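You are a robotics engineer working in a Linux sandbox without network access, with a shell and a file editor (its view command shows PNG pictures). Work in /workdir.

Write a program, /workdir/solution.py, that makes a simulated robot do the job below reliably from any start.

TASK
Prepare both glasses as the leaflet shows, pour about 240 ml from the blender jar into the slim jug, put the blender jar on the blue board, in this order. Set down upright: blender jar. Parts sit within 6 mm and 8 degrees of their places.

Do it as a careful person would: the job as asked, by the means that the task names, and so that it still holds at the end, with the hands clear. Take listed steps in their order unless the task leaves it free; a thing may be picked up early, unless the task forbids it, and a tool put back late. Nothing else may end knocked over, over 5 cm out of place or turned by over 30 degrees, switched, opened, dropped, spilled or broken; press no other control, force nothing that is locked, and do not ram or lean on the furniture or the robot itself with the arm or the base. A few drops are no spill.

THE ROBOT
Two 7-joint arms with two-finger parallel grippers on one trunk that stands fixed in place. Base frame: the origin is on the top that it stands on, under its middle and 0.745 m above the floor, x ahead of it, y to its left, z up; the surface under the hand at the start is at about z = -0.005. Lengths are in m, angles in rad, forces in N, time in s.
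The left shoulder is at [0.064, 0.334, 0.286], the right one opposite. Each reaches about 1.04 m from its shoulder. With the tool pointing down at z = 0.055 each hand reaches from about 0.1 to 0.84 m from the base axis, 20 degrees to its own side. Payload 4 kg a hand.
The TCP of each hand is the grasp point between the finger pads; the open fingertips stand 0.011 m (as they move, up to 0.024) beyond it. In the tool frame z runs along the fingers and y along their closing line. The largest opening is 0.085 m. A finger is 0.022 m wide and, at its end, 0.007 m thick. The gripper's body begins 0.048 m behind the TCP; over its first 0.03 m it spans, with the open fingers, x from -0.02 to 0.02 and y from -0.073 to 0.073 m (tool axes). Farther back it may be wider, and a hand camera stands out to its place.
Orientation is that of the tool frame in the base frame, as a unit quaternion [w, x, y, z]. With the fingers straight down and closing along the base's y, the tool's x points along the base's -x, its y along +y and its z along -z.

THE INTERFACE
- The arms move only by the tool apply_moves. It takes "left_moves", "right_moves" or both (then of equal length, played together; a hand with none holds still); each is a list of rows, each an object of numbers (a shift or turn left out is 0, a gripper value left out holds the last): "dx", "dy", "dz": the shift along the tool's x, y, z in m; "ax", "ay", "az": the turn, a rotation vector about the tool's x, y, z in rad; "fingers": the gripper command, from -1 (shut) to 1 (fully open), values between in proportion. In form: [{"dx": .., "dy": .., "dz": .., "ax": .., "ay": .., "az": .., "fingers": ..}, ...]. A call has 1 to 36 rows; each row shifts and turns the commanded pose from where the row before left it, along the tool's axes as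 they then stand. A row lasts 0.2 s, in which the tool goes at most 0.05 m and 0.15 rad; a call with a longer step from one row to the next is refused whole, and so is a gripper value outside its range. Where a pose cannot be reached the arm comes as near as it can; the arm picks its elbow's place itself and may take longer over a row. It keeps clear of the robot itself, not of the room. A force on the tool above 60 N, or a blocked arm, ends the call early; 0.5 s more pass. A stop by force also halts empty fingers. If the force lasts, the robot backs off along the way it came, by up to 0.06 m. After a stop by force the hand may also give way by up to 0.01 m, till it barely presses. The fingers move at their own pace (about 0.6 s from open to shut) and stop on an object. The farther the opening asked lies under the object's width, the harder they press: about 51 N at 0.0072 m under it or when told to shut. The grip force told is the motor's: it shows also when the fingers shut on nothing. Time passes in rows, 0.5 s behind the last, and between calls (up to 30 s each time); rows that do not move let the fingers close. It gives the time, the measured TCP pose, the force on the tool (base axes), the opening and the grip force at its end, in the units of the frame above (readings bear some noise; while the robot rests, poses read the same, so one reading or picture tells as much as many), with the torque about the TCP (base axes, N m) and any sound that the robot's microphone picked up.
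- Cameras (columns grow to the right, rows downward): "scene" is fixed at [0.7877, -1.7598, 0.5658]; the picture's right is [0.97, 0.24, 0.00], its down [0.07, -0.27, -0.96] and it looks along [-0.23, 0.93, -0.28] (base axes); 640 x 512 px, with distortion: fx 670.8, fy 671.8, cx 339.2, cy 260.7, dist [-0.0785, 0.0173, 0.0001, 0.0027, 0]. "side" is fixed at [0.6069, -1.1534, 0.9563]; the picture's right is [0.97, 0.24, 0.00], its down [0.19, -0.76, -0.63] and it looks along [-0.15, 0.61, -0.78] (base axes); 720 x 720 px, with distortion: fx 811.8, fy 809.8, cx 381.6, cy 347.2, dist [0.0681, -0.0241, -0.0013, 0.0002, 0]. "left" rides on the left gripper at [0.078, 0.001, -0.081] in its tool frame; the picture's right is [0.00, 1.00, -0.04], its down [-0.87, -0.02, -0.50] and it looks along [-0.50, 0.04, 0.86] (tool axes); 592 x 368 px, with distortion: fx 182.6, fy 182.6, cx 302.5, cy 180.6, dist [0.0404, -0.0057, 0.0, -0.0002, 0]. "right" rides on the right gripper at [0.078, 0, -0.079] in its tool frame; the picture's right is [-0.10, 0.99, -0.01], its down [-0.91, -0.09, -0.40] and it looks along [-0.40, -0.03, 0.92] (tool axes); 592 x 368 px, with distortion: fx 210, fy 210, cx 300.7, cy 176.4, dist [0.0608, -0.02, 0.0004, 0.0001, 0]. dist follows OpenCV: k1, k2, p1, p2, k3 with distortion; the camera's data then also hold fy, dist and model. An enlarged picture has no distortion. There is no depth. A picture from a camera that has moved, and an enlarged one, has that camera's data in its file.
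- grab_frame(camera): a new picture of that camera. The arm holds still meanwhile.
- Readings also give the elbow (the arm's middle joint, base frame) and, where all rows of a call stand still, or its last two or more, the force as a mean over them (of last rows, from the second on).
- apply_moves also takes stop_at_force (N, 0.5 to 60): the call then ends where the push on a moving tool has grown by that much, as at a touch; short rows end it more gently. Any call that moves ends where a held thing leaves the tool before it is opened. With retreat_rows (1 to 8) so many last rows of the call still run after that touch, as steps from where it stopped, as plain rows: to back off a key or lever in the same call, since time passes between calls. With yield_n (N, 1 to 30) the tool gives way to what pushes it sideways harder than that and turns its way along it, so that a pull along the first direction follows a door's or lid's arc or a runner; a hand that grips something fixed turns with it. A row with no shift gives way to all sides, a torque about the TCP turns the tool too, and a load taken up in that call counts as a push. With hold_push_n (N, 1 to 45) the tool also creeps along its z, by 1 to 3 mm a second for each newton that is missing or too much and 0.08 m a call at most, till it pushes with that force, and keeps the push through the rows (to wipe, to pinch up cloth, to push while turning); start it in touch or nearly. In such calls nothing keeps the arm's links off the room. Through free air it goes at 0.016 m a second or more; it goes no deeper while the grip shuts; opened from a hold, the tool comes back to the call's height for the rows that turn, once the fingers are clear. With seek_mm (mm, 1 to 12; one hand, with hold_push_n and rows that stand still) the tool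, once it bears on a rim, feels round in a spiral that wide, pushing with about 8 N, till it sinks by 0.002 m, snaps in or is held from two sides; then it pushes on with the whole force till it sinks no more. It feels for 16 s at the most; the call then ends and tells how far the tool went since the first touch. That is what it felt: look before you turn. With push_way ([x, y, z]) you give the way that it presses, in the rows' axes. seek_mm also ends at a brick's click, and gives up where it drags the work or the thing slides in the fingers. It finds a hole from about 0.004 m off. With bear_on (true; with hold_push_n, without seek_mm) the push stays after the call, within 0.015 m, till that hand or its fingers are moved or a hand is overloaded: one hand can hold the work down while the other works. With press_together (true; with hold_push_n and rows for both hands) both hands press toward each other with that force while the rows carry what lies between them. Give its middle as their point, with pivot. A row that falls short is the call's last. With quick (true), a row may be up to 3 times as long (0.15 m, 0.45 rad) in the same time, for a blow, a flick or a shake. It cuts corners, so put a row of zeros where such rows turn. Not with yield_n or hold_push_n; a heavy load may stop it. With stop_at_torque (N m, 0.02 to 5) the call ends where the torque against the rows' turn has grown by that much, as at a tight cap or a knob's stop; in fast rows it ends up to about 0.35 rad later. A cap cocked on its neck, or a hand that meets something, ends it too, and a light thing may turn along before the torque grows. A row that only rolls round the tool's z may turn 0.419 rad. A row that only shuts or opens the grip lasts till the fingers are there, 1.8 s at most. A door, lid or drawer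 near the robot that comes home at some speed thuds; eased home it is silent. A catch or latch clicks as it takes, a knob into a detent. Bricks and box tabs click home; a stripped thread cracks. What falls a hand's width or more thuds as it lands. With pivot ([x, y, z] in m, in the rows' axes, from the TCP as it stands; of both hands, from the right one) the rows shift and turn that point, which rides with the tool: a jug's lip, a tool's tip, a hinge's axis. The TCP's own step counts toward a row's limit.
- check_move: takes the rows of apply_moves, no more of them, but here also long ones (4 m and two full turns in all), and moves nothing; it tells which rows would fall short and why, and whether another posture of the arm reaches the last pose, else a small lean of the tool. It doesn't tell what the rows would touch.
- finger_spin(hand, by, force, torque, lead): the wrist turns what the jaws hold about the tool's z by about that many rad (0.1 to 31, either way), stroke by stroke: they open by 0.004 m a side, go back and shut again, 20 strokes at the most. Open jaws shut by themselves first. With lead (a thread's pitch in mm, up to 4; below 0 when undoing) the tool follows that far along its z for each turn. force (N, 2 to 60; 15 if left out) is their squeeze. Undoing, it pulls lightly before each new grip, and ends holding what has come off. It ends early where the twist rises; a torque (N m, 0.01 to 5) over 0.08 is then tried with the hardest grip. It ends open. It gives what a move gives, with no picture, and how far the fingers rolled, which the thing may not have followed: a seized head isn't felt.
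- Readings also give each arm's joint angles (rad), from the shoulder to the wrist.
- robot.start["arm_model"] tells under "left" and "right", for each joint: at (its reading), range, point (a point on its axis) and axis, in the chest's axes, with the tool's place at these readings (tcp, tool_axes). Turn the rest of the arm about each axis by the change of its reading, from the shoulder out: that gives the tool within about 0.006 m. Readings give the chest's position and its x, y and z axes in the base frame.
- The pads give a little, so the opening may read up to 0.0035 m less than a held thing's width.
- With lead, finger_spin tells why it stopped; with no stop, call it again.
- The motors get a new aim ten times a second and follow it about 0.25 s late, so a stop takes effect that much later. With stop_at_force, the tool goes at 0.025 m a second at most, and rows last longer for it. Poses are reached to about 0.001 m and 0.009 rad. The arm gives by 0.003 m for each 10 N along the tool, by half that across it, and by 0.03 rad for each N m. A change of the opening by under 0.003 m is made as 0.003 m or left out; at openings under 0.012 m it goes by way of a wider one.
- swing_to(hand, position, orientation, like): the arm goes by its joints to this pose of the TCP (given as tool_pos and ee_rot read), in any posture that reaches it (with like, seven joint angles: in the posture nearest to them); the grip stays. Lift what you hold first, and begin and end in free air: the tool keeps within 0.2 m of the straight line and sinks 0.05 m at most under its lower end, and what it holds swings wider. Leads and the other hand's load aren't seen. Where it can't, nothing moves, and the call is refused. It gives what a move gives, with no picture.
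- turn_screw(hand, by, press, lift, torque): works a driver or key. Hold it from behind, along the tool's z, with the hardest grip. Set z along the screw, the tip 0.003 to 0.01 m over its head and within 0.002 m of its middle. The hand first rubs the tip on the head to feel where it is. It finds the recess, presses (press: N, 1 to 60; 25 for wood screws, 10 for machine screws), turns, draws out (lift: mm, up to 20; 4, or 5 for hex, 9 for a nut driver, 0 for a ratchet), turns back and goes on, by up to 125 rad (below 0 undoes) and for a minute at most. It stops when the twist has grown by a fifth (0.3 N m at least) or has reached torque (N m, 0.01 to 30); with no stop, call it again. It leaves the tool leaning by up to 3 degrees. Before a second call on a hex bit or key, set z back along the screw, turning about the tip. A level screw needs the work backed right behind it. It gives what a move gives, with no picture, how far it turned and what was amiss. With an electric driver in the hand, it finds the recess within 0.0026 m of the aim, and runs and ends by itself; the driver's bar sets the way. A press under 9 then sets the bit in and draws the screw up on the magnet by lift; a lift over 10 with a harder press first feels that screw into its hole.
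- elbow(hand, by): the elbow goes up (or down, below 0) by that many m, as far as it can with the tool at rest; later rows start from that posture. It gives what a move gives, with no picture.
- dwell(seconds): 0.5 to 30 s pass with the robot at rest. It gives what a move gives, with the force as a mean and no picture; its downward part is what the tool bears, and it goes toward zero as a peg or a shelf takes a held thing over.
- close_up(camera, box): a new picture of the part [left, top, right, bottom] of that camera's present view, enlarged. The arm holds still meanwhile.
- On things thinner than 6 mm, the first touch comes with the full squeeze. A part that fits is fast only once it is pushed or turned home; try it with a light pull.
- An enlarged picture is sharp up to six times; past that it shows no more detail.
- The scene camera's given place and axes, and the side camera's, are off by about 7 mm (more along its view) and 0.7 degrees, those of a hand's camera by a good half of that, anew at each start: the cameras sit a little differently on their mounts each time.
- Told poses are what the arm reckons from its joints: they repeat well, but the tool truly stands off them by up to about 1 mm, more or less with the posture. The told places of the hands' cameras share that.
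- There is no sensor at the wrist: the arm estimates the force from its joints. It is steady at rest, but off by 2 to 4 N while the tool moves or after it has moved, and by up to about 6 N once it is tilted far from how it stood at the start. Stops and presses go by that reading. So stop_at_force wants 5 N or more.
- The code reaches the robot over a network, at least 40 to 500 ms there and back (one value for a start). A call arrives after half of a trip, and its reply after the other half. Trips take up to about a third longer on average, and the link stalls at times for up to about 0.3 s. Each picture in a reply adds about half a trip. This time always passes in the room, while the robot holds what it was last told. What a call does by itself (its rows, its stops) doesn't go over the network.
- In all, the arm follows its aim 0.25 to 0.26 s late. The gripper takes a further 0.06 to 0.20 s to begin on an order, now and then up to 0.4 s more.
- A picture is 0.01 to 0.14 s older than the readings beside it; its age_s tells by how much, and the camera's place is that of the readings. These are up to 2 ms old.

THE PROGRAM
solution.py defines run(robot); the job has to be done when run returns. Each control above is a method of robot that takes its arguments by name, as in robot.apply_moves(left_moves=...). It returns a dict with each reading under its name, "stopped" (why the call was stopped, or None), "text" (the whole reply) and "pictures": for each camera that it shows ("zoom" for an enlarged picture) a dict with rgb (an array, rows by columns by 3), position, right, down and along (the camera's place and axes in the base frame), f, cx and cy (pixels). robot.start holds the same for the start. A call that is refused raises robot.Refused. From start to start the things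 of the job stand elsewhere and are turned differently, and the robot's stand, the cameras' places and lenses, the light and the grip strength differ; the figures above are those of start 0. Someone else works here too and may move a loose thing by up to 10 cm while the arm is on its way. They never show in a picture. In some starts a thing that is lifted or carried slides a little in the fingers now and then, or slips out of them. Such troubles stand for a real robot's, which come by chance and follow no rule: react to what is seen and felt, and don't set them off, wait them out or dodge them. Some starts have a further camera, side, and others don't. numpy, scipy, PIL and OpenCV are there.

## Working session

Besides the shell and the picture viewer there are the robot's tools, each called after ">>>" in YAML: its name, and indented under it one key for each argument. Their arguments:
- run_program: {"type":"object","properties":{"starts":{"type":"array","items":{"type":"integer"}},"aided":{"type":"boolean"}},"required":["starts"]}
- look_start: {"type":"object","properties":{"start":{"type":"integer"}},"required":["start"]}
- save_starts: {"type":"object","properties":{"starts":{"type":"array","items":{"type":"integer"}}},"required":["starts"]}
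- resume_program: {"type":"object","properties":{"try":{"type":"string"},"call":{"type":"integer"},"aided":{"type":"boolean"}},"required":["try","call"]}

Start 0 reads:
time: 0.0
left_tool_pos: [0.4565, -0.0574, 0.3931]
left_ee_rot: [0.0, 0.0, 1.0, 0.0]
left_ft_force: [0.0, 0.0, 0.0]
left_wrist_torque: [0.0, 0.0, 0.0]
left_gripper_width: 0.0851
left_grip_force: 0.0
left_joint angles: [0.747, 0.637, -0.068, 0.684, 0.042, 1.82, 2.349]
left_elbow: [0.247, 0.164, 0.624]
right_tool_pos: [0.297, -0.455, 0.491]
right_ee_rot: [0.0, 0.0, 1.0, 0.0]
right_ft_force: [0.0, 0.0, 0.0]
right_wrist_torque: [0.0, 0.0, 0.0]
right_gripper_width: 0.0851
right_grip_force: 0.1
right_joint angles: [-0.485, -0.075, 0.005, 1.339, 0.0, 1.878, -2.651]
right_elbow: [0.0289, -0.32, 0.705]
chest position: [-0.0, 0.0001, 0.2857]
chest axes: [[1.0, -0.0001, 0.0], [0.0001, 1.0, 0.0], [0.0, 0.0, 1.0]]
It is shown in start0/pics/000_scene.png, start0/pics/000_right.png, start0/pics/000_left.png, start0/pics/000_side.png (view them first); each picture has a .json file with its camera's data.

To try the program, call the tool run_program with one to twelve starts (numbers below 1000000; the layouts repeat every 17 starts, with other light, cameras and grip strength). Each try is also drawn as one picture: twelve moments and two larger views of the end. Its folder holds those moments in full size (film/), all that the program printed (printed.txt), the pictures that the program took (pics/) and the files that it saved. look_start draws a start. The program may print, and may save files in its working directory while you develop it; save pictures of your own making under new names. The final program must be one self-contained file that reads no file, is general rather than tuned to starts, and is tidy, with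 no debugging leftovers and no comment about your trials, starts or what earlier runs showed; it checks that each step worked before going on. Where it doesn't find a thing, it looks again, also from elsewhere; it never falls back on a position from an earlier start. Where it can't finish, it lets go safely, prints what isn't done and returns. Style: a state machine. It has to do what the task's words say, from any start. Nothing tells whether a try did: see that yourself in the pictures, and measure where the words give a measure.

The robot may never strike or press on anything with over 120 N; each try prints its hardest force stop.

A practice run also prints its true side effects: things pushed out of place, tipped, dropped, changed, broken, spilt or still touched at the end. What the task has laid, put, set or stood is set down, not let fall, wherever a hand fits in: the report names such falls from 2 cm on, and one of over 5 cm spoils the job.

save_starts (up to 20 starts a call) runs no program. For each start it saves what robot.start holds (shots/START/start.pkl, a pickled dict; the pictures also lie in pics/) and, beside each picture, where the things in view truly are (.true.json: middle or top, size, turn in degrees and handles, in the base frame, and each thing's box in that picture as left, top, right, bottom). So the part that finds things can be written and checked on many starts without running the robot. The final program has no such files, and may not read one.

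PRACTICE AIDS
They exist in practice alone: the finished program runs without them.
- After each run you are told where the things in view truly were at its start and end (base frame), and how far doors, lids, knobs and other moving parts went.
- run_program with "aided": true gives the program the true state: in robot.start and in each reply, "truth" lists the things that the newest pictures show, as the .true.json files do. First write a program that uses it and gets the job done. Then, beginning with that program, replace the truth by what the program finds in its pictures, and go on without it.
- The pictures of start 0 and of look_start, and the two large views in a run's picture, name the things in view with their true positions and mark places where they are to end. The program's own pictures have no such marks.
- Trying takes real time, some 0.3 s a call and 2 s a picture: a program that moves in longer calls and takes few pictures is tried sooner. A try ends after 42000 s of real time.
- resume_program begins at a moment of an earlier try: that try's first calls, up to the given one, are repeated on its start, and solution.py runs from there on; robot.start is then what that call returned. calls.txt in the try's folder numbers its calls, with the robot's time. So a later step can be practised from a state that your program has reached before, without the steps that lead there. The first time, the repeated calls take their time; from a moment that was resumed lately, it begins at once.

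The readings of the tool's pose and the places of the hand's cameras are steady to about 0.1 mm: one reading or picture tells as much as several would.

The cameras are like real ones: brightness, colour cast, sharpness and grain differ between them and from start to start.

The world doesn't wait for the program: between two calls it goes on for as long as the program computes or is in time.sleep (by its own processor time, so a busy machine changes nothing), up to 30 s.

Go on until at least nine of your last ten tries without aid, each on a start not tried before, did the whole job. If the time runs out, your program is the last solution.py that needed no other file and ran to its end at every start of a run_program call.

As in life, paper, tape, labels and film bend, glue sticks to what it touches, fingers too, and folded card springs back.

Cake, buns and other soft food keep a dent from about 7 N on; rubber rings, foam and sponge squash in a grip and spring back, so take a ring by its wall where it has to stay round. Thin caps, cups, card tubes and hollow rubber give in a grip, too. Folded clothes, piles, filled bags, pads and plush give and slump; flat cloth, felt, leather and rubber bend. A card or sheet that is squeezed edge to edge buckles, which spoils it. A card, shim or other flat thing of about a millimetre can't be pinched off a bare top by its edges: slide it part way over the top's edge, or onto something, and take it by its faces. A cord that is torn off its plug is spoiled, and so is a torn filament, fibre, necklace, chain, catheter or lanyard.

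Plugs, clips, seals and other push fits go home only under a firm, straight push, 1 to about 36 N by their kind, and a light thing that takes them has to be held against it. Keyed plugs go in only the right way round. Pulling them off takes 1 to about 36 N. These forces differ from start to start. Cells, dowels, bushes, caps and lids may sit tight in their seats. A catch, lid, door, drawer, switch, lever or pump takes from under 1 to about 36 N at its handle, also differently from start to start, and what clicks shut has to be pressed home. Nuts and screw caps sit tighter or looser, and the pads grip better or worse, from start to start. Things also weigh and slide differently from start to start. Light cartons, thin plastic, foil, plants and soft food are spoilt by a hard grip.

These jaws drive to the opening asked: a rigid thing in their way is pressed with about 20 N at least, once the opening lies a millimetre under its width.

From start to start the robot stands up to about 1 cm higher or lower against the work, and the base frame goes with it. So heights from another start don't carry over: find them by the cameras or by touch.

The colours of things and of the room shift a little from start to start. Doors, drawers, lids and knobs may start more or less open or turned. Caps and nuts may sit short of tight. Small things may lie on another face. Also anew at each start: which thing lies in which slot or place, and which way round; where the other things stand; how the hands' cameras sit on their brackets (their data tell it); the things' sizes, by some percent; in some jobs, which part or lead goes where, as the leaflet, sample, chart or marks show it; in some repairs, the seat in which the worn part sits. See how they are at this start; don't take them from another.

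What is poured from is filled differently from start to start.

```bash
cd /workdir; ls -laR . | head -60; cat start0/pics/*.json; nproc; free -g; python3 -c "import cv2, scipy, numpy; print(cv2.__version__, scipy.__version__, numpy.__version__)"
```

```text
.:
total 16
drwxr-xr-x  4 agent agent 4096 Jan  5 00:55 .
drwxr-xr-x 22 root  root  4096 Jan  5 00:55 ..
drwxr-xr-x  2 agent agent 4096 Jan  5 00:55 pics
drwxr-xr-x  3 agent agent 4096 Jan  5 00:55 start0

./pics:
total 8
drwxr-xr-x 2 agent agent 4096 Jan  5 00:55 .
drwxr-xr-x 4 agent agent 4096 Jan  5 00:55 ..

./start0:
total 12
drwxr-xr-x 3 agent agent 4096 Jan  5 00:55 .
drwxr-xr-x 4 agent agent 4096 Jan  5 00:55 ..
drwxr-xr-x 2 agent agent 4096 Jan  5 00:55 pics

./start0/pics:
total 1992
drwxr-xr-x 2 agent agent   4096 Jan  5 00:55 .
drwxr-xr-x 3 agent agent   4096 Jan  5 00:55 ..
-rw-r--r-- 1 agent agent    274 Jan  1  1970 000_left.json
-rw-r--r-- 1 agent agent 358483 Jan  1  1970 000_left.png
-rw-r--r-- 1 agent agent    274 Jan  1  1970 000_right.json
-rw-r--r-- 1 agent agent 327243 Jan  1  1970 000_right.png
-rw-r--r-- 1 agent agent    276 Jan  1  1970 000_scene.json
-rw-r--r-- 1 agent agent 473386 Jan  1  1970 000_scene.png
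-rw-r--r-- 1 agent agent    277 Jan  1  1970 000_side.json
-rw-r--r-- 1 agent agent 851843 Jan  1  1970 000_side.png
{"position": [0.378, -0.0565, 0.4743], "right": [-0.0047, 0.9992, 0.0412], "down": [0.8655, -0.0166, 0.5007], "along": [0.501, 0.0379, -0.8646], "f": 182.6, "cx": 302.5, "cy": 180.6, "fy": 182.6, "dist": [0.0404, -0.0057, 0.0, -0.0002, 0], "model": "radial", "age_s": 0.039}{"position": [0.2173, -0.4557, 0.5695], "right": [0.0991, 0.995, 0.0081], "down": [0.9102, -0.0938, 0.4035], "along": [0.4022, -0.0325, -0.915], "f": 210.0, "cx": 300.7, "cy": 176.4, "fy": 210.0, "dist": [0.0608, -0.02, 0.0004, 0.0001, 0], "model": "radial", "age_s": 0.034}{"position": [0.7877, -1.7598, 0.5658], "right": [0.9717, 0.2361, 0.0], "down": [0.0652, -0.2685, -0.9611], "along": [-0.2269, 0.9339, -0.2763], "f": 670.8, "cx": 339.2, "cy": 260.7, "fy": 671.8, "dist": [-0.0785, 0.0173, 0.0001, 0.0027, 0], "model": "radial", "age_s": 0.108}{"position": [0.6069, -1.1534, 0.9563], "right": [0.9712, 0.2381, 0.0], "down": [0.1853, -0.7557, -0.6282], "along": [-0.1496, 0.6101, -0.7781], "f": 811.8, "cx": 381.6, "cy": 347.2, "fy": 809.8, "dist": [0.0681, -0.0241, -0.0013, 0.0002, 0], "model": "radial", "age_s": 0.065}2
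               total        used        free      shared  buff/cache   available
Mem:               3           0           3           0           0           3
Swap:              0           0           0
4.12.0 1.16.1 2.3.5
```

View /workdir/start0/pics/000_scene.png

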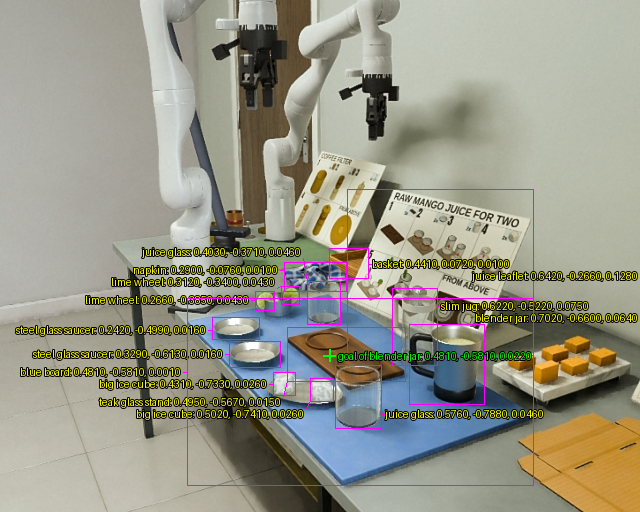

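View /workdir/start0/pics/000_side.png

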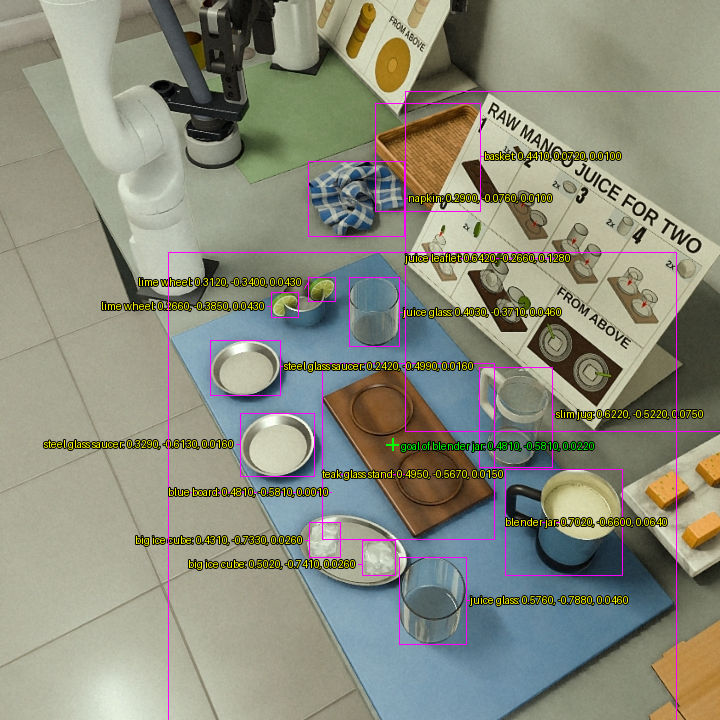

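View /workdir/start0/pics/000_left.png

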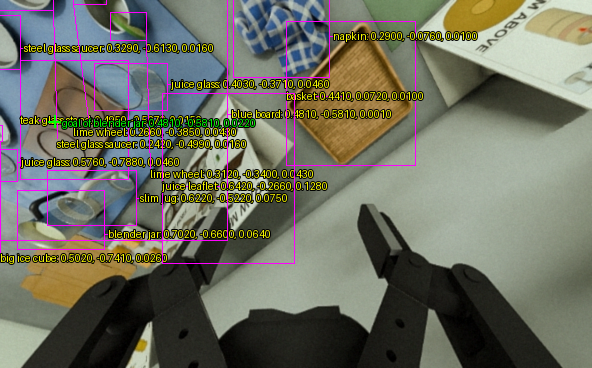

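View /workdir/start0/pics/000_right.png

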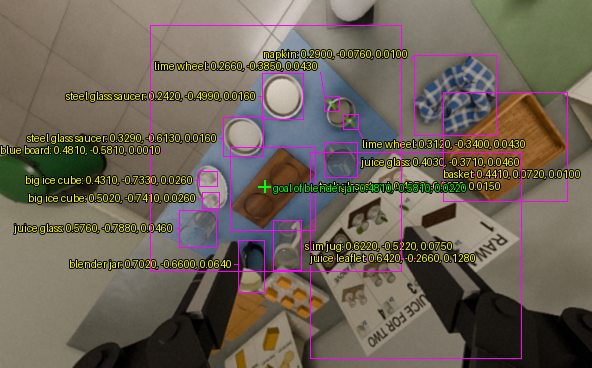

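>>> save_starts:
  starts: [0,1,2,3,4,5,6,7,8,9,10,11,12,13,14,15,16]

```text
shots/0: start.pkl, pics/000_scene.true.json, pics/000_right.true.json, pics/000_left.true.json, pics/000_side.true.json
shots/1: start.pkl, pics/000_scene.true.json, pics/000_right.true.json, pics/000_left.true.json, pics/000_side.true.json
shots/2: start.pkl, pics/000_scene.true.json, pics/000_right.true.json, pics/000_left.true.json, pics/000_side.true.json
shots/3: start.pkl, pics/000_scene.true.json, pics/000_right.true.json, pics/000_left.true.json, pics/000_side.true.json
shots/4: start.pkl, pics/000_scene.true.json, pics/000_right.true.json, pics/000_left.true.json, pics/000_side.true.json
shots/5: start.pkl, pics/000_scene.true.json, pics/000_right.true.json, pics/000_left.true.json, pics/000_side.true.json
shots/6: start.pkl, pics/000_scene.true.json, pics/000_right.true.json, pics/000_left.true.json, pics/000_side.true.json
shots/7: start.pkl, pics/000_scene.true.json, pics/000_right.true.json, pics/000_left.true.json, pics/000_side.true.json
shots/8: start.pkl, pics/000_scene.true.json, pics/000_right.true.json, pics/000_left.true.json, pics/000_side.true.json
shots/9: start.pkl, pics/000_scene.true.json, pics/000_right.true.json, pics/000_left.true.json, pics/000_side.true.json
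shots/10: start.pkl, pics/000_scene.true.json, pics/000_right.true.json, pics/000_left.true.json, pics/000_side.true.json
shots/11: start.pkl, pics/000_scene.true.json, pics/000_right.true.json, pics/000_left.true.json, pics/000_side.true.json
shots/12: start.pkl, pics/000_scene.true.json, pics/000_right.true.json, pics/000_left.true.json, pics/000_side.true.json
shots/13: start.pkl, pics/000_scene.true.json, pics/000_right.true.json, pics/000_left.true.json, pics/000_side.true.json
shots/14: start.pkl, pics/000_scene.true.json, pics/000_right.true.json, pics/000_left.true.json, pics/000_side.true.json
shots/15: start.pkl, pics/000_scene.true.json, pics/000_right.true.json, pics/000_left.true.json, pics/000_side.true.json
shots/16: start.pkl, pics/000_scene.true.json, pics/000_right.true.json, pics/000_left.true.json, pics/000_side.true.json
```

```bash
cd /workdir; ls -la shots/0 shots/0/pics; cat shots/0/pics/000_side.true.json | python3 -m json.tool --compact; python3 -c "
import pickle
d=pickle.load(open('shots/0/start.pkl','rb'))
for k,v in d.items():
    if k=='pictures':
        for c,p in v.items():
            print(c,{kk:(vv if kk!='rgb' else vv.shape) for kk,vv in p.items()})
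    else: print(k,':',v)
"
```

```text
shots/0:
total 3776
drwxr-xr-x  3 agent agent    4096 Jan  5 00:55 .
drwxr-xr-x 19 agent agent    4096 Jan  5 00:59 ..
drwxr-xr-x  2 agent agent    4096 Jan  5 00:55 pics
-rw-r--r--  1 agent agent 3850877 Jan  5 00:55 start.pkl

shots/0/pics:
total 1992
drwxr-xr-x 2 agent agent   4096 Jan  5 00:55 .
drwxr-xr-x 3 agent agent   4096 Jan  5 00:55 ..
-rw-r--r-- 1 agent agent    274 Jan  1  1970 000_left.json
-rw-r--r-- 1 agent agent 349518 Jan  1  1970 000_left.png
-rw-r--r-- 1 agent agent   2808 Jan  1  1970 000_left.true.json
-rw-r--r-- 1 agent agent    274 Jan  1  1970 000_right.json
-rw-r--r-- 1 agent agent 313614 Jan  1  1970 000_right.png
-rw-r--r-- 1 agent agent   2859 Jan  1  1970 000_right.true.json
-rw-r--r-- 1 agent agent    276 Jan  1  1970 000_scene.json
-rw-r--r-- 1 agent agent 465357 Jan  1  1970 000_scene.png
-rw-r--r-- 1 agent agent   2864 Jan  1  1970 000_scene.true.json
-rw-r--r-- 1 agent agent    277 Jan  1  1970 000_side.json
-rw-r--r-- 1 agent agent 863158 Jan  1  1970 000_side.png
-rw-r--r-- 1 agent agent   2863 Jan  1  1970 000_side.true.json
{"time_s":0.0,"things":[{"name":"teak glass stand","centre":[0.495,-0.567,0.015],"size":[0.25,0.125,0.016],"yaw":-46.0,"tilt":0,"foot_top_z":[0.007,0.023],"box":[322,363,494,539]},{"name":"steel glass saucer","centre":[0.329,-0.613,0.016],"size":[0.1,0.1,0.018],"yaw":149.0,"tilt":0,"foot_top_z":[0.007,0.025],"box":[240,413,314,476]},{"name":"juice glass","centre":[0.403,-0.371,0.046],"size":[0.073,0.072,0.079],"yaw":-48.0,"tilt":0,"foot_top_z":[0.007,0.086],"box":[349,277,399,346]},{"name":"big ice cube","centre":[0.431,-0.733,0.026],"size":[0.038,0.034,0.03],"yaw":97.0,"tilt":0,"foot_top_z":[0.011,0.041],"box":[309,522,340,557]},{"name":"lime wheel","centre":[0.266,-0.385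,0.043],"size":[0.044,0.006,0.044],"yaw":-136.0,"tilt":0,"foot_top_z":[0.02,0.066],"box":[271,292,298,317]},{"name":"steel glass saucer","centre":[0.242,-0.499,0.016],"size":[0.1,0.1,0.018],"yaw":26.0,"tilt":0,"foot_top_z":[0.007,0.025],"box":[210,340,280,395]},{"name":"juice glass","centre":[0.576,-0.788,0.046],"size":[0.073,0.072,0.079],"yaw":-6.0,"tilt":0,"foot_top_z":[0.007,0.086],"box":[399,557,466,644]},{"name":"big ice cube","centre":[0.502,-0.741,0.026],"size":[0.038,0.034,0.03],"yaw":24.0,"tilt":0,"foot_top_z":[0.011,0.041],"box":[362,540,395,575]},{"name":"lime wheel","centre":[0.312,-0.34,0.043],"size":[0.044,0.006,0.044],"yaw":-136.0,"tilt":0,"foot_top_z":[0.02,0.066],"box":[308,277,335,301]},{"name":"blender jar","centre":[0.702,-0.66,0.064],"size":[0.131,0.09,0.113],"yaw":172.0,"tilt":0,"foot_top_z":[0.007,0.12],"handles":[[0.646,-0.652,0.073]],"box":[505,469,622,575]},{"name":"slim jug","centre":[0.622,-0.522,0.075],"size":[0.107,0.068,0.136],"yaw":143.0,"tilt":0,"foot_top_z":[0.007,0.143],"handles":[[0.587,-0.495,0.085]],"box":[479,367,552,467]},{"name":"blue board","centre":[0.481,-0.581,0.001],"size":[0.7,0.37,0.012],"yaw":-46.0,"tilt":0,"foot_top_z":[-0.005,0.007],"box":[168,252,676,732]},{"name":"basket","centre":[0.441,0.072,0.01],"size":[0.215,0.215,0.03],"yaw":134.0,"tilt":0,"foot_top_z":[-0.005,0.025],"box":[375,103,480,211]},{"name":"napkin","centre":[0.29,-0.076,0.01],"corners":[[0.291,-0.172,0.0],[0.383,-0.077,-0.004],[0.343,0.007,0.001],[0.202,-0.058,-0.004]],"top_z":0.043,"own_corners":[[0.307,-0.128,-0.004],[0.215,-0.087,0.018],[0.233,-0.087,0.009],[0.383,-0.077,-0.004]],"lies_open":0.29,"box":[308,161,404,236]},{"name":"juice leaflet","centre":[0.642,-0.266,0.128],"size":[0.42,0.193,0.265],"yaw":-38.0,"tilt":0,"foot_top_z":[-0.005,0.26],"box":[405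,91,726,431]}]}
stopped : None
text : time: 0.0
left_tool_pos: [0.4565, -0.0574, 0.3931]
left_ee_rot: [0.0, 0.0, 1.0, 0.0]
left_ft_force: [0.0, 0.0, 0.0]
left_wrist_torque: [0.0, 0.0, 0.0]
left_gripper_width: 0.0851
left_grip_force: 0.0
left_joint angles: [0.747, 0.637, -0.068, 0.684, 0.042, 1.82, 2.349]
left_elbow: [0.247, 0.164, 0.624]
right_tool_pos: [0.297, -0.455, 0.491]
right_ee_rot: [0.0, 0.0, 1.0, 0.0]
right_ft_force: [0.0, 0.0, 0.0]
right_wrist_torque: [0.0, 0.0, 0.0]
right_gripper_width: 0.0851
right_grip_force: 0.1
right_joint angles: [-0.485, -0.075, 0.005, 1.339, 0.0, 1.878, -2.651]
right_elbow: [0.0289, -0.32, 0.705]
chest position: [-0.0, 0.0001, 0.2857]
chest axes: [[1.0, -0.0001, 0.0], [0.0001, 1.0, 0.0], [0.0, 0.0, 1.0]]
time : 0.0
left_tool_pos : [0.4565, -0.0574, 0.3931]
left_ee_rot : [0.0, 0.0, 1.0, 0.0]
left_ft_force : [0.0, 0.0, 0.0]
left_wrist_torque : [0.0, 0.0, 0.0]
left_gripper_width : 0.0851
left_grip_force : 0.0
left_joint angles : [0.747, 0.637, -0.068, 0.684, 0.042, 1.82, 2.349]
left_elbow : [0.247, 0.164, 0.624]
right_tool_pos : [0.297, -0.455, 0.491]
right_ee_rot : [0.0, 0.0, 1.0, 0.0]
right_ft_force : [0.0, 0.0, 0.0]
right_wrist_torque : [0.0, 0.0, 0.0]
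right_gripper_width : 0.0851
right_grip_force : 0.1
right_joint angles : [-0.485, -0.075, 0.005, 1.339, 0.0, 1.878, -2.651]
right_elbow : [0.0289, -0.32, 0.705]
chest position : [-0.0, 0.0001, 0.2857]
chest axes : [[1.0, -0.0001, 0.0], [0.0001, 1.0, 0.0], [0.0, 0.0, 1.0]]
scene {'position': array([ 0.7877, -1.7598,  0.5658]), 'right': array([0.9717, 0.2361, 0.    ]), 'down': array([ 0.0652, -0.2685, -0.9611]), 'along': array([-0.2269,  0.9339, -0.2763]), 'f': 670.8, 'cx': 339.2, 'cy': 260.7, 'fy': 671.8, 'dist': array([-0.0785,  0.0173,  0.0001,  0.0027,  0.    ]), 'model': 'radial', 'age_s': 0.108, 'rgb': (512, 640, 3)}
right {'position': array([ 0.2173, -0.4557,  0.5695]), 'right': array([0.0991, 0.995 , 0.0081]), 'down': array([ 0.9102, -0.0938,  0.4035]), 'along': array([ 0.4022, -0.0325, -0.915 ]), 'f': 210.0, 'cx': 300.7, 'cy': 176.4, 'fy': 210.0, 'dist': array([ 0.0608, -0.02  ,  0.0004,  0.0001,  0.    ]), 'model': 'radial', 'age_s': 0.034, 'rgb': (368, 592, 3)}
left {'position': array([ 0.378 , -0.0565,  0.4743]), 'right': array([-0.0047,  0.9992,  0.0412]), 'down': array([ 0.8655, -0.0166,  0.5007]), 'along': array([ 0.501 ,  0.0379, -0.8646]), 'f': 182.6, 'cx': 302.5, 'cy': 180.6, 'fy': 182.6, 'dist': array([ 0.0404, -0.0057,  0.    , -0.0002,  0.    ]), 'model': 'radial', 'age_s': 0.039, 'rgb': (368, 592, 3)}
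side {'position': array([ 0.6069, -1.1534,  0.9563]), 'right': array([0.9712, 0.2381, 0.    ]), 'down': array([ 0.1853, -0.7557, -0.6282]), 'along': array([-0.1496,  0.6101, -0.7781]), 'f': 811.8, 'cx': 381.6, 'cy': 347.2, 'fy': 809.8, 'dist': array([ 0.0681, -0.0241, -0.0013,  0.0002,  0.    ]), 'model': 'radial', 'age_s': 0.065, 'rgb': (720, 720, 3)}
arm_model : {'left': {'at': [0.74648, 0.63705, -0.06824, 0.68365, 0.04119, 1.82125, 2.34991], 'range': [[-3.05433, 3.05433], [-2.19911, 2.19911], [-3.05433, 3.05433], [0.03491, 2.53073], [-3.05433, 3.05433], [-2.04204, 2.04204], [-3.05433, 3.05433]], 'point': [[0.06, 0.33, -0.1283], [0.0636, 0.3339, 0.0], [0.1598, 0.2537, 0.1692], [0.2471, 0.1642, 0.3385], [0.3845, 0.0163, 0.3905], [0.4566, -0.0568, 0.4168], [0.4564, -0.0571, 0.2494]], 'axis': [[0.0, 0.0, -1.0], [0.6791, 0.7341, 0.0], [0.4366, -0.4039, 0.8039], [0.7177, 0.6952, -0.0405], [0.6812, -0.6887, 0.2483], [0.7111, 0.7031, -0.0006], [-0.0001, -0.0008, -1.0]], 'slides': [False, False, False, False, False, False, False], 'tcp': [0.4564, -0.0572, 0.1073], 'tool_axes': [[-1.0, -0.0007, 0.0001], [-0.0007, 1.0, -0.0008], [-0.0001, -0.0008, -1.0]]}, 'right': {'at': [-0.4859, -0.07592, 0.00471, 1.33954, 0.0, 1.8778, -2.65081], 'range': [[-3.05433, 3.05433], [-2.19911, 2.19911], [-3.05433, 3.05433], [0.03491, 2.53073], [-3.05433, 3.05433], [-2.04204, 2.04204], [-3.05433, 3.05433]], 'point': [[0.06, -0.33, -0.1283], [0.0575, -0.3348, 0.0], [0.0404, -0.3329, 0.2098], [0.0293, -0.3199, 0.4196], [0.2075, -0.4079, 0.4826], [0.2967, -0.4553, 0.5147], [0.2968, -0.4551, 0.3472]], 'axis': [[0.0, 0.0, 1.0], [0.467, 0.8843, 0.0], [0.0671, -0.0354, -0.9971], [0.4711, 0.8821, 0.0004], [-0.8407, 0.4491, -0.3024], [0.4711, 0.8821, 0.0003], [-0.0003, -0.0002, 1.0]], 'slides': [False, False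, False, False, False, False, False], 'tcp': [0.2969, -0.455, 0.2052], 'tool_axes': [[-1.0, -0.0002, -0.0003], [-0.0002, 1.0, 0.0002], [0.0003, 0.0002, -1.0]]}}
```

View /workdir/shots/0/pics/000_side.png

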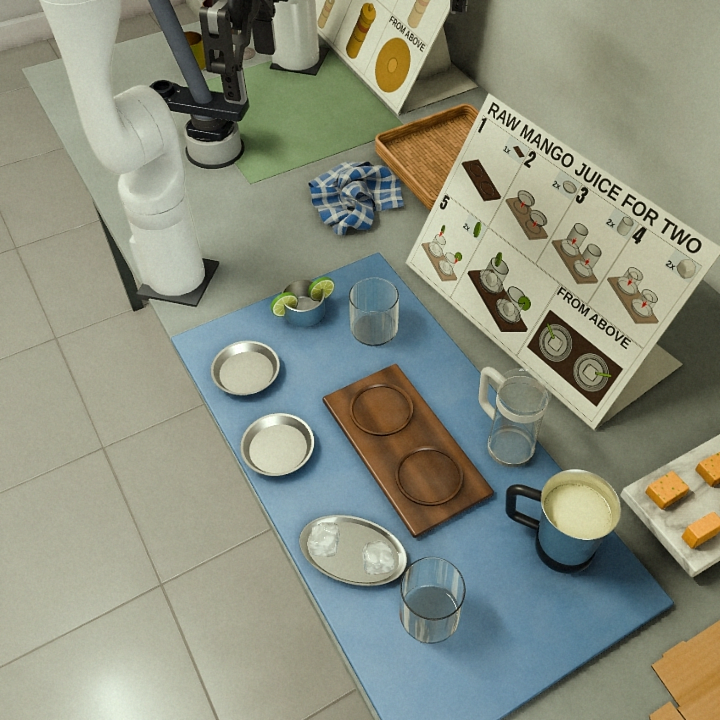

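```bash
cd /workdir; cat > tab.py <<'E'
import json,glob,sys,pickle
for s in range(17):
    th={}
    L=[]
    for c in ['scene','side','right','left']:
        try: d=json.load(open(f'shots/{s}/pics/000_{c}.true.json'))
        except: continue
        for t in d['things']:
            k=(t['name'],tuple(t['centre']))
            th.setdefault(k,(t,[]))[1].append(c[:2])
    st=pickle.load(open(f'shots/{s}/start.pkl','rb'))
    print('== start',s, st['left_tool_pos'],st['right_tool_pos'],{c:(p['position'].round(2).tolist(),p['f'],p['rgb'].shape[:2]) for c,p in st['pictures'].items()})
    for k in sorted(th):
        t,cs=th[k]
        print('  ',t['name'],t['centre'],t.get('size'),t.get('yaw'),t.get('tilt') or '',t.get('foot_top_z'),t.get('handles',''))
E
python3 tab.py > tab.txt; wc tab.txt; head -90 tab.txt
```

```text
  258  3417 24806 tab.txt
== start 0 [0.4565, -0.0574, 0.3931] [0.297, -0.455, 0.491] {'scene': ([0.79, -1.76, 0.57], 670.8, (512, 640)), 'right': ([0.22, -0.46, 0.57], 210.0, (368, 592)), 'left': ([0.38, -0.06, 0.47], 182.6, (368, 592)), 'side': ([0.61, -1.15, 0.96], 811.8, (720, 720))}
   basket [0.441, 0.072, 0.01] [0.215, 0.215, 0.03] 134.0  [-0.005, 0.025] 
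   big ice cube [0.431, -0.733, 0.026] [0.038, 0.034, 0.03] 97.0  [0.011, 0.041] 
   big ice cube [0.502, -0.741, 0.026] [0.038, 0.034, 0.03] 24.0  [0.011, 0.041] 
   blender jar [0.702, -0.66, 0.064] [0.131, 0.09, 0.113] 172.0  [0.007, 0.12] [[0.646, -0.652, 0.073]]
   blue board [0.481, -0.581, 0.001] [0.7, 0.37, 0.012] -46.0  [-0.005, 0.007] 
   juice glass [0.403, -0.371, 0.046] [0.073, 0.072, 0.079] -48.0  [0.007, 0.086] 
   juice glass [0.576, -0.788, 0.046] [0.073, 0.072, 0.079] -6.0  [0.007, 0.086] 
   juice leaflet [0.642, -0.266, 0.128] [0.42, 0.193, 0.265] -38.0  [-0.005, 0.26] 
   lime wheel [0.266, -0.385, 0.043] [0.044, 0.006, 0.044] -136.0  [0.02, 0.066] 
   lime wheel [0.312, -0.34, 0.043] [0.044, 0.006, 0.044] -136.0  [0.02, 0.066] 
   napkin [0.29, -0.076, 0.01] None None  None 
   slim jug [0.622, -0.522, 0.075] [0.107, 0.068, 0.136] 143.0  [0.007, 0.143] [[0.587, -0.495, 0.085]]
   steel glass saucer [0.242, -0.499, 0.016] [0.1, 0.1, 0.018] 26.0  [0.007, 0.025] 
   steel glass saucer [0.329, -0.613, 0.016] [0.1, 0.1, 0.018] 149.0  [0.007, 0.025] 
   teak glass stand [0.495, -0.567, 0.015] [0.25, 0.125, 0.016] -46.0  [0.007, 0.023] 
== start 1 [0.4585, -0.0327, 0.3882] [0.1639, -0.659, 0.3885] {'scene': ([0.62, -1.46, 0.42], 577.7, (512, 640)), 'right': ([0.08, -0.67, 0.47], 185.3, (368, 592)), 'left': ([0.38, -0.04, 0.47], 222.9, (368, 592)), 'side': ([0.65, -1.73, 1.41], 952.5, (720, 720))}
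   basket [0.443, 0.07, 0.005] [0.215, 0.215, 0.03] 131.0  [-0.01, 0.02] 
   big ice cube [0.389, -0.723, 0.021] [0.038, 0.034, 0.03] -156.0  [0.006, 0.036] 
   big ice cube [0.445, -0.728, 0.021] [0.038, 0.034, 0.03] 89.0  [0.006, 0.036] 
   blender jar [0.685, -0.66, 0.059] [0.131, 0.09, 0.113] 82.0  [0.002, 0.115] [[0.693, -0.604, 0.068]]
   blue board [0.452, -0.577, -0.004] [0.7, 0.37, 0.012] -48.0  [-0.01, 0.002] 
   juice glass [0.387, -0.373, 0.041] [0.073, 0.072, 0.079] -11.0  [0.002, 0.081] 
   juice glass [0.579, -0.767, 0.041] [0.073, 0.072, 0.079] 159.0  [0.002, 0.081] 
   lime wheel [0.248, -0.37, 0.038] [0.044, 0.006, 0.044] -138.0  [0.015, 0.061] 
   lime wheel [0.292, -0.331, 0.038] [0.044, 0.006, 0.044] -138.0  [0.015, 0.061] 
   napkin [0.284, -0.069, 0.005] None None  None 
   slim jug [0.59, -0.529, 0.07] [0.107, 0.068, 0.136] 148.0  [0.002, 0.138] [[0.552, -0.505, 0.08]]
   steel glass saucer [0.212, -0.485, 0.011] [0.1, 0.1, 0.018] 163.0  [0.002, 0.02] 
   steel glass saucer [0.313, -0.577, 0.011] [0.1, 0.1, 0.018] 139.0  [0.002, 0.02] 
   teak glass stand [0.483, -0.57, 0.01] [0.25, 0.125, 0.016] -54.0  [0.002, 0.018] 
== start 2 [0.4583, -0.0361, 0.3912] [0.1641, -0.6583, 0.4452] {'scene': ([0.73, -1.4, 0.51], 626.0, (512, 640)), 'right': ([0.09, -0.66, 0.52], 176.6, (368, 592)), 'left': ([0.37, -0.03, 0.47], 221.8, (368, 592)), 'side': ([0.63, -1.61, 1.53], 962.0, (720, 720))}
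   basket [0.431, 0.071, 0.008] [0.215, 0.215, 0.03] 134.0  [-0.007, 0.023] 
   big ice cube [0.403, -0.742, 0.024] [0.038, 0.034, 0.03] 143.0  [0.009, 0.039] 
   big ice cube [0.416, -0.691, 0.024] [0.038, 0.034, 0.03] -22.0  [0.009, 0.039] 
   blender jar [0.705, -0.637, 0.062] [0.131, 0.09, 0.113] -149.0  [0.005, 0.118] [[0.657, -0.666, 0.071]]
   blue board [0.461, -0.561, -0.001] [0.7, 0.37, 0.012] -46.0  [-0.007, 0.005] 
   juice glass [0.374, -0.384, 0.044] [0.073, 0.072, 0.079] -137.0  [0.005, 0.084] 
   juice glass [0.57, -0.729, 0.044] [0.073, 0.072, 0.079] 63.0  [0.005, 0.084] 
   lime wheel [0.246, -0.365, 0.038] [0.044, 0.006, 0.044] -136.0  [0.015, 0.061] 
   lime wheel [0.291, -0.322, 0.038] [0.044, 0.006, 0.044] -136.0  [0.015, 0.061] 
   napkin [0.28, -0.076, 0.008] None None  None 
   slim jug [0.596, -0.493, 0.073] [0.107, 0.068, 0.136] 178.0  [0.005, 0.141] [[0.551, -0.492, 0.083]]
   steel glass saucer [0.213, -0.488, 0.014] [0.1, 0.1, 0.018] -117.0  [0.005, 0.023] 
   steel glass saucer [0.332, -0.58, 0.014] [0.1, 0.1, 0.018] 10.0  [0.005, 0.023] 
   teak glass stand [0.484, -0.552, 0.013] [0.25, 0.125, 0.016] -54.0  [0.005, 0.021] 
== start 3 [0.4595, -0.0119, 0.3903] [0.3127, -0.4442, 0.4777] {'scene': ([0.54, -1.44, 0.47], 570.1, (512, 640)), 'right': ([0.23, -0.44, 0.56], 244.5, (368, 592)), 'left': ([0.38, -0.01, 0.47], 228.0, (368, 592)), 'side': ([0.74, -1.42, 1.15], 1001.1, (720, 720))}
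   basket [0.412, 0.068, 0.007] [0.215, 0.215, 0.03] 133.0  [-0.008, 0.022] 
   big ice cube [0.381, -0.746, 0.023] [0.038, 0.034, 0.03] -157.0  [0.008, 0.038] 
   big ice cube [0.423, -0.712, 0.023] [0.038, 0.034, 0.03] -170.0  [0.008, 0.038] 
   blender jar [0.676, -0.655, 0.061] [0.131, 0.09, 0.113] -174.0  [0.004, 0.118] [[0.62, -0.661, 0.07]]
   blue board [0.454, -0.574, -0.002] [0.7, 0.37, 0.012] -47.0  [-0.008, 0.004] 
   juice glass [0.376, -0.407, 0.044] [0.073, 0.072, 0.079] -34.0  [0.004, 0.083] 
   juice glass [0.559, -0.75, 0.044] [0.073, 0.072, 0.079] -48.0  [0.004, 0.083] 
   juice leaflet [0.617, -0.267, 0.125] [0.42, 0.193, 0.265] -43.0  [-0.008, 0.258] 
   lime wheel [0.245, -0.372, 0.04] [0.044, 0.006, 0.044] -137.0  [0.017, 0.063] 
   lime wheel [0.287, -0.333, 0.04] [0.044, 0.006, 0.044] -137.0  [0.017, 0.063] 
   napkin [0.26, -0.079, 0.007] None None  None 
   slim jug [0.588, -0.512, 0.072] [0.107, 0.068, 0.136] -172.0  [0.004, 0.14] [[0.544, -0.517, 0.082]]
   steel glass saucer [0.231, -0.475, 0.013] [0.1, 0.1, 0.018] 38.0  [0.004, 0.022] 
   steel glass saucer [0.298, -0.598, 0.013] [0.1, 0.1, 0.018] -128.0  [0.004, 0.022] 
   teak glass stand [0.468, -0.56, 0.012] [0.25, 0.125, 0.016] -47.0  [0.004, 0.02] 
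== start 4 [0.4567, -0.0529, 0.3902] [0.392, -0.4986, 0.3898] {'scene': ([0.96, -1.34, 0.45], 642.9, (512, 640)), 'right': ([0.31, -0.5, 0.47], 200.2, (368, 592)), 'left': ([0.37, -0.05, 0.47], 192.8, (368, 592)), 'side': ([0.76, -1.49, 1.06], 1011.1, (720, 720))}
   basket [0.459, 0.036, 0.007] [0.215, 0.215, 0.03] 133.0  [-0.008, 0.022] 
   big ice cube [0.416, -0.686, 0.023] [0.038, 0.034, 0.03] 43.0  [0.008, 0.038] 
   big ice cube [0.436, -0.739, 0.023] [0.038, 0.034, 0.03] -156.0  [0.008, 0.038] 
   blender jar [0.705, -0.664, 0.061] [0.131, 0.09, 0.113] 88.0  [0.004, 0.118] [[0.707, -0.608, 0.07]]
   blue board [0.469, -0.585, -0.002] [0.7, 0.37, 0.012] -47.0  [-0.008, 0.004] 
   juice glass [0.402, -0.364, 0.044] [0.073, 0.072, 0.079] -57.0  [0.004, 0.083] 
   juice glass [0.59, -0.753, 0.044] [0.073, 0.072, 0.079] 157.0  [0.004, 0.083] 
   lime wheel [0.26, -0.383, 0.04] [0.044, 0.006, 0.044] -137.0  [0.017, 0.063] 
   lime wheel [0.307, -0.34, 0.04] [0.044, 0.006, 0.044] -137.0  [0.017, 0.063] 
   napkin [0.304, -0.108, 0.007] None None  None 
   oval ice dish [0.429, -0.712, 0.01] [0.139, 0.085, 0.012] -76.0  [0.004, 0.016] 
   slim jug [0.617, -0.534, 0.072] [0.107, 0.068, 0.136] 136.0  [0.004, 0.14] [[0.585, -0.503, 0.082]]
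   small steel cup [0.283, -0.361, 0.024] [0.066, 0.066, 0.04] -47.0  [0.004, 0.044] 
   steel glass saucer [0.229, -0.497, 0.013] [0.1, 0.1, 0.018] 139.0  [0.004, 0.022] 
   steel glass saucer [0.333, -0.619, 0.013] [0.1, 0.1, 0.018] 90.0  [0.004, 0.022] 
   teak glass stand [0.469, -0.564, 0.012] [0.25, 0.125, 0.016] -42.0  [0.004, 0.02] 
== start 5 [0.3763, -0.008, 0.4397] [0.3276, -0.4333, 0.4578] {'scene': ([0.67, -1.71, 0.74], 657.6, (512, 640)), 'right': ([0.25, -0.44, 0.54], 184.9, (368, 592)), 'left': ([0.29, -0.01, 0.52], 206.1, (368, 592)), 'side': ([0.39, -1.58, 1.59], 971.6, (720, 720))}
   big ice cube [0.39, -0.742, 0.025] [0.038, 0.034, 0.03] -125.0  [0.01, 0.04] 
   big ice cube [0.43, -0.692, 0.025] [0.038, 0.034, 0.03] -27.0  [0.01, 0.04] 
   blender jar [0.681, -0.66, 0.063] [0.131, 0.09, 0.113] -118.0  [0.006, 0.12] [[0.655, -0.709, 0.072]]
   blue board [0.451, -0.56, 0.0] [0.7, 0.37, 0.012] -48.0  [-0.006, 0.006] 
   juice glass [0.381, -0.36, 0.046] [0.073, 0.072, 0.079] 39.0  [0.006, 0.085] 
   juice glass [0.562, -0.763, 0.046] [0.073, 0.072, 0.079] -142.0  [0.006, 0.085] 
   lime wheel [0.245, -0.355, 0.041] [0.044, 0.006, 0.044] -138.0  [0.018, 0.064] 
   lime wheel [0.286, -0.317, 0.041] [0.044, 0.006, 0.044] -138.0  [0.018, 0.064] 
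   napkin [0.283, -0.071, 0.009] None None  None 
   slim jug [0.594, -0.513, 0.074] [0.107, 0.068, 0.136] -179.0  [0.006, 0.142] [[0.549, -0.514, 0.084]]
```

```bash
cd /workdir; grep -E "==|blender|slim|teak|board|leaflet" tab.txt | tail -n +28 | cut -c1-330; cut -d'[' -f1 tab.txt | grep -v == | sort | uniq -c
```

```text
== start 5 [0.3763, -0.008, 0.4397] [0.3276, -0.4333, 0.4578] {'scene': ([0.67, -1.71, 0.74], 657.6, (512, 640)), 'right': ([0.25, -0.44, 0.54], 184.9, (368, 592)), 'left': ([0.29, -0.01, 0.52], 206.1, (368, 592)), 'side': ([0.39, -1.58, 1.59], 971.6, (720, 720))}
   blender jar [0.681, -0.66, 0.063] [0.131, 0.09, 0.113] -118.0  [0.006, 0.12] [[0.655, -0.709, 0.072]]
   blue board [0.451, -0.56, 0.0] [0.7, 0.37, 0.012] -48.0  [-0.006, 0.006] 
   slim jug [0.594, -0.513, 0.074] [0.107, 0.068, 0.136] -179.0  [0.006, 0.142] [[0.549, -0.514, 0.084]]
   teak glass stand [0.465, -0.546, 0.014] [0.25, 0.125, 0.016] -48.0  [0.006, 0.022] 
== start 6 [0.4549, -0.067, 0.414] [0.3116, -0.4455, 0.4352] {'scene': ([1.02, -1.62, 0.6], 651.1, (512, 640)), 'right': ([0.23, -0.45, 0.51], 212.4, (368, 592)), 'left': ([0.38, -0.07, 0.5], 194.6, (368, 592)), 'side': ([-0.05, -0.56, 0.97], 769.3, (720, 720))}
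   blender jar [0.699, -0.612, 0.059] [0.131, 0.09, 0.113] 56.0  [0.003, 0.116] [[0.731, -0.565, 0.069]]
   blue board [0.468, -0.537, -0.003] [0.7, 0.37, 0.012] -47.0  [-0.009, 0.003] 
   slim jug [0.598, -0.482, 0.071] [0.107, 0.068, 0.136] -59.0  [0.003, 0.139] [[0.62, -0.52, 0.081]]
   teak glass stand [0.481, -0.506, 0.011] [0.25, 0.125, 0.016] -52.0  [0.003, 0.019] 
== start 7 [0.4543, -0.0734, 0.3926] [0.316, -0.4425, 0.4637] {'scene': ([0.67, -1.76, 0.58], 638.2, (512, 640)), 'right': ([0.24, -0.44, 0.54], 198.6, (368, 592)), 'left': ([0.38, -0.08, 0.47], 213.7, (368, 592)), 'side': ([0.69, -1.21, 0.85], 744.0, (720, 720))}
   blender jar [0.773, -0.621, 0.063] [0.131, 0.09, 0.113] -172.0  [0.007, 0.12] [[0.717, -0.629, 0.073]]
   blue board [0.523, -0.561, 0.001] [0.7, 0.37, 0.012] -44.0  [-0.005, 0.007] 
   juice leaflet [0.695, -0.263, 0.127] [0.42, 0.193, 0.265] -51.0  [-0.005, 0.26] 
   slim jug [0.647, -0.489, 0.074] [0.107, 0.068, 0.136] 158.0  [0.007, 0.142] [[0.606, -0.473, 0.085]]
   teak glass stand [0.552, -0.551, 0.015] [0.25, 0.125, 0.016] -53.0  [0.007, 0.023] 
== start 8 [0.3744, -0.0382, 0.4624] [0.3172, -0.4415, 0.472] {'scene': ([0.62, -1.48, 0.49], 597.4, (512, 640)), 'right': ([0.24, -0.44, 0.55], 247.7, (368, 592)), 'left': ([0.3, -0.04, 0.54], 213.4, (368, 592)), 'side': ([0.58, -1.82, 1.41], 952.5, (720, 720))}
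   blender jar [0.669, -0.703, 0.064] [0.131, 0.09, 0.113] -48.0  [0.008, 0.121] [[0.707, -0.745, 0.074]]
   blue board [0.436, -0.601, 0.002] [0.7, 0.37, 0.012] -49.0  [-0.004, 0.008] 
   slim jug [0.571, -0.537, 0.076] [0.107, 0.068, 0.136] 148.0  [0.008, 0.143] [[0.534, -0.514, 0.086]]
   teak glass stand [0.461, -0.58, 0.016] [0.25, 0.125, 0.016] -54.0  [0.008, 0.024] 
== start 9 [0.4601, -0.0113, 0.4262] [0.2721, -0.371, 0.4989] {'scene': ([0.58, -1.46, 0.53], 586.3, (512, 640)), 'right': ([0.19, -0.37, 0.58], 227.6, (368, 592)), 'left': ([0.38, -0.01, 0.5], 205.6, (368, 592)), 'side': ([-0.48, -0.41, 1.15], 826.1, (720, 720))}
   blender jar [0.699, -0.675, 0.062] [0.131, 0.09, 0.113] -95.0  [0.005, 0.118] [[0.695, -0.731, 0.071]]
   blue board [0.473, -0.603, -0.001] [0.7, 0.37, 0.012] -48.0  [-0.007, 0.005] 
   slim jug [0.623, -0.546, 0.073] [0.107, 0.068, 0.136] 164.0  [0.005, 0.141] [[0.581, -0.533, 0.083]]
   teak glass stand [0.488, -0.59, 0.013] [0.25, 0.125, 0.016] -48.0  [0.005, 0.021] 
== start 10 [0.4578, -0.0393, 0.3962] [0.3317, -0.4303, 0.4544] {'scene': ([0.68, -1.48, 0.42], 608.2, (512, 640)), 'right': ([0.25, -0.43, 0.53], 231.2, (368, 592)), 'left': ([0.38, -0.04, 0.48], 196.6, (368, 592)), 'side': ([0.52, -1.58, 1.05], 981.4, (720, 720))}
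   blender jar [0.674, -0.711, 0.067] [0.131, 0.09, 0.113] -22.0  [0.01, 0.123] [[0.726, -0.733, 0.076]]
   blue board [0.449, -0.614, 0.004] [0.7, 0.37, 0.012] -50.0  [-0.002, 0.01] 
   slim jug [0.581, -0.565, 0.078] [0.107, 0.068, 0.136] -90.0  [0.01, 0.146] [[0.581, -0.61, 0.088]]
   teak glass stand [0.462, -0.615, 0.018] [0.25, 0.125, 0.016] -40.0  [0.01, 0.026] 
== start 11 [0.4568, -0.0549, 0.398] [0.2476, -0.2835, 0.473] {'scene': ([0.96, -1.24, 0.57], 509.4, (512, 640)), 'right': ([0.16, -0.29, 0.55], 216.5, (368, 592)), 'left': ([0.38, -0.05, 0.48], 187.9, (368, 592)), 'side': ([0.77, -1.2, 1.28], 962.0, (720, 720))}
   blender jar [0.708, -0.606, 0.068] [0.131, 0.09, 0.113] -71.0  [0.012, 0.125] [[0.726, -0.659, 0.078]]
   blue board [0.475, -0.537, 0.006] [0.7, 0.37, 0.012] -45.0  [0.0, 0.012] 
   juice leaflet [0.685, -0.261, 0.132] [0.42, 0.193, 0.265] -33.0  [0.0, 0.265] 
   slim jug [0.619, -0.488, 0.08] [0.107, 0.068, 0.136] 119.0  [0.012, 0.148] [[0.598, -0.449, 0.09]]
   teak glass stand [0.491, -0.535, 0.02] [0.25, 0.125, 0.016] -48.0  [0.012, 0.028] 
== start 12 [0.3722, -0.0557, 0.4625] [0.3369, -0.4262, 0.425] {'scene': ([0.89, -1.32, 0.59], 511.5, (512, 640)), 'right': ([0.26, -0.43, 0.5], 235.9, (368, 592)), 'left': ([0.29, -0.05, 0.54], 206.3, (368, 592)), 'side': ([-0.37, -0.57, 0.8], 597.8, (720, 720))}
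   blender jar [0.67, -0.687, 0.065] [0.131, 0.09, 0.113] -109.0  [0.009, 0.122] [[0.652, -0.741, 0.075]]
   blue board [0.45, -0.586, 0.003] [0.7, 0.37, 0.012] -49.0  [-0.003, 0.009] 
   slim jug [0.599, -0.53, 0.077] [0.107, 0.068, 0.136] 179.0  [0.009, 0.145] [[0.555, -0.53, 0.087]]
   teak glass stand [0.466, -0.558, 0.017] [0.25, 0.125, 0.016] -54.0  [0.009, 0.025] 
== start 13 [0.3751, -0.0281, 0.4442] [0.1701, -0.6623, 0.3931] {'scene': ([0.3, -1.5, 0.37], 570.3, (512, 640)), 'right': ([0.09, -0.67, 0.48], 208.3, (368, 592)), 'left': ([0.29, -0.03, 0.53], 211.6, (368, 592)), 'side': ([0.67, -1.23, 0.86], 875.4, (720, 720))}
   blender jar [0.641, -0.684, 0.064] [0.131, 0.09, 0.113] -21.0  [0.007, 0.121] [[0.694, -0.703, 0.073]]
   blue board [0.418, -0.589, 0.001] [0.7, 0.37, 0.012] -53.0  [-0.005, 0.007] 
   slim jug [0.566, -0.558, 0.075] [0.107, 0.068, 0.136] -63.0  [0.007, 0.143] [[0.586, -0.597, 0.085]]
   teak glass stand [0.44, -0.56, 0.015] [0.25, 0.125, 0.016] -61.0  [0.007, 0.023] 
== start 14 [0.3723, -0.0538, 0.4635] [0.4112, -0.4442, 0.3952] {'scene': ([0.54, -1.78, 0.64], 638.2, (512, 640)), 'right': ([0.33, -0.45, 0.48], 208.9, (368, 592)), 'left': ([0.3, -0.05, 0.54], 222.5, (368, 592)), 'side': ([0.64, -1.23, 0.86], 856.1, (720, 720))}
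   blender jar [0.666, -0.669, 0.066] [0.131, 0.09, 0.113] -132.0  [0.009, 0.122] [[0.628, -0.711, 0.075]]
   blue board [0.427, -0.564, 0.003] [0.7, 0.37, 0.012] -51.0  [-0.003, 0.009] 
   juice leaflet [0.625, -0.312, 0.13] [0.42, 0.193, 0.265] -48.0  [-0.003, 0.262] 
   slim jug [0.559, -0.518, 0.077] [0.107, 0.068, 0.136] -96.0  [0.009, 0.145] [[0.554, -0.562, 0.087]]
   teak glass stand [0.441, -0.569, 0.017] [0.25, 0.125, 0.016] -57.0  [0.009, 0.025] 
== start 15 [0.3749, -0.0329, 0.4505] [0.2619, -0.2692, 0.4902] {'scene': ([0.7, -1.4, 0.58], 581.7, (512, 640)), 'right': ([0.18, -0.27, 0.57], 196.0, (368, 592)), 'left': ([0.3, -0.03, 0.53], 216.2, (368, 592)), 'side': ([1.17, -0.98, 0.75], 627.2, (720, 720))}
   blender jar [0.731, -0.633, 0.059] [0.131, 0.09, 0.113] 41.0  [0.002, 0.115] [[0.773, -0.596, 0.068]]
   blue board [0.496, -0.57, -0.004] [0.7, 0.37, 0.012] -45.0  [-0.01, 0.002] 
   slim jug [0.638, -0.518, 0.07] [0.107, 0.068, 0.136] 137.0  [0.002, 0.138] [[0.605, -0.488, 0.08]]
   teak glass stand [0.499, -0.56, 0.01] [0.25, 0.125, 0.016] -44.0  [0.002, 0.018] 
== start 16 [0.4569, -0.0522, 0.4204] [0.3283, -0.4329, 0.4655] {'scene': ([0.49, -1.81, 0.65], 644.6, (512, 640)), 'right': ([0.25, -0.44, 0.55], 198.4, (368, 592)), 'left': ([0.38, -0.05, 0.5], 238.8, (368, 592)), 'side': ([0.56, -1.2, 0.95], 775.9, (720, 720))}
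   blender jar [0.692, -0.683, 0.066] [0.131, 0.09, 0.113] -109.0  [0.01, 0.123] [[0.674, -0.736, 0.076]]
   blue board [0.464, -0.602, 0.004] [0.7, 0.37, 0.012] -46.0  [-0.002, 0.01] 
   slim jug [0.61, -0.545, 0.078] [0.107, 0.068, 0.136] -176.0  [0.01, 0.146] [[0.566, -0.548, 0.088]]
   teak glass stand [0.479, -0.588, 0.018] [0.25, 0.125, 0.016] -46.0  [0.01, 0.026] 
     11    basket 
     34    big ice cube 
     17    blender jar 
     17    blue board 
     34    juice glass 
      5    juice leaflet 
     34    lime wheel 
     12    napkin 
      2    oval ice dish 
     17    slim jug 
      7    small steel cup 
     34    steel glass saucer 
     17    teak glass stand 
```

```bash
cd /workdir; mkdir -p tmp; python3 -c "
from PIL import Image
ims=[Image.open(f'shots/{s}/pics/000_side.png').resize((540,540)) for s in range(1,10)]
W=Image.new('RGB',(1620,1620))
for i,im in enumerate(ims): W.paste(im,((i%3)*540,(i//3)*540))
W.save('tmp/m1.png')
"
```

```text
(no output)
```

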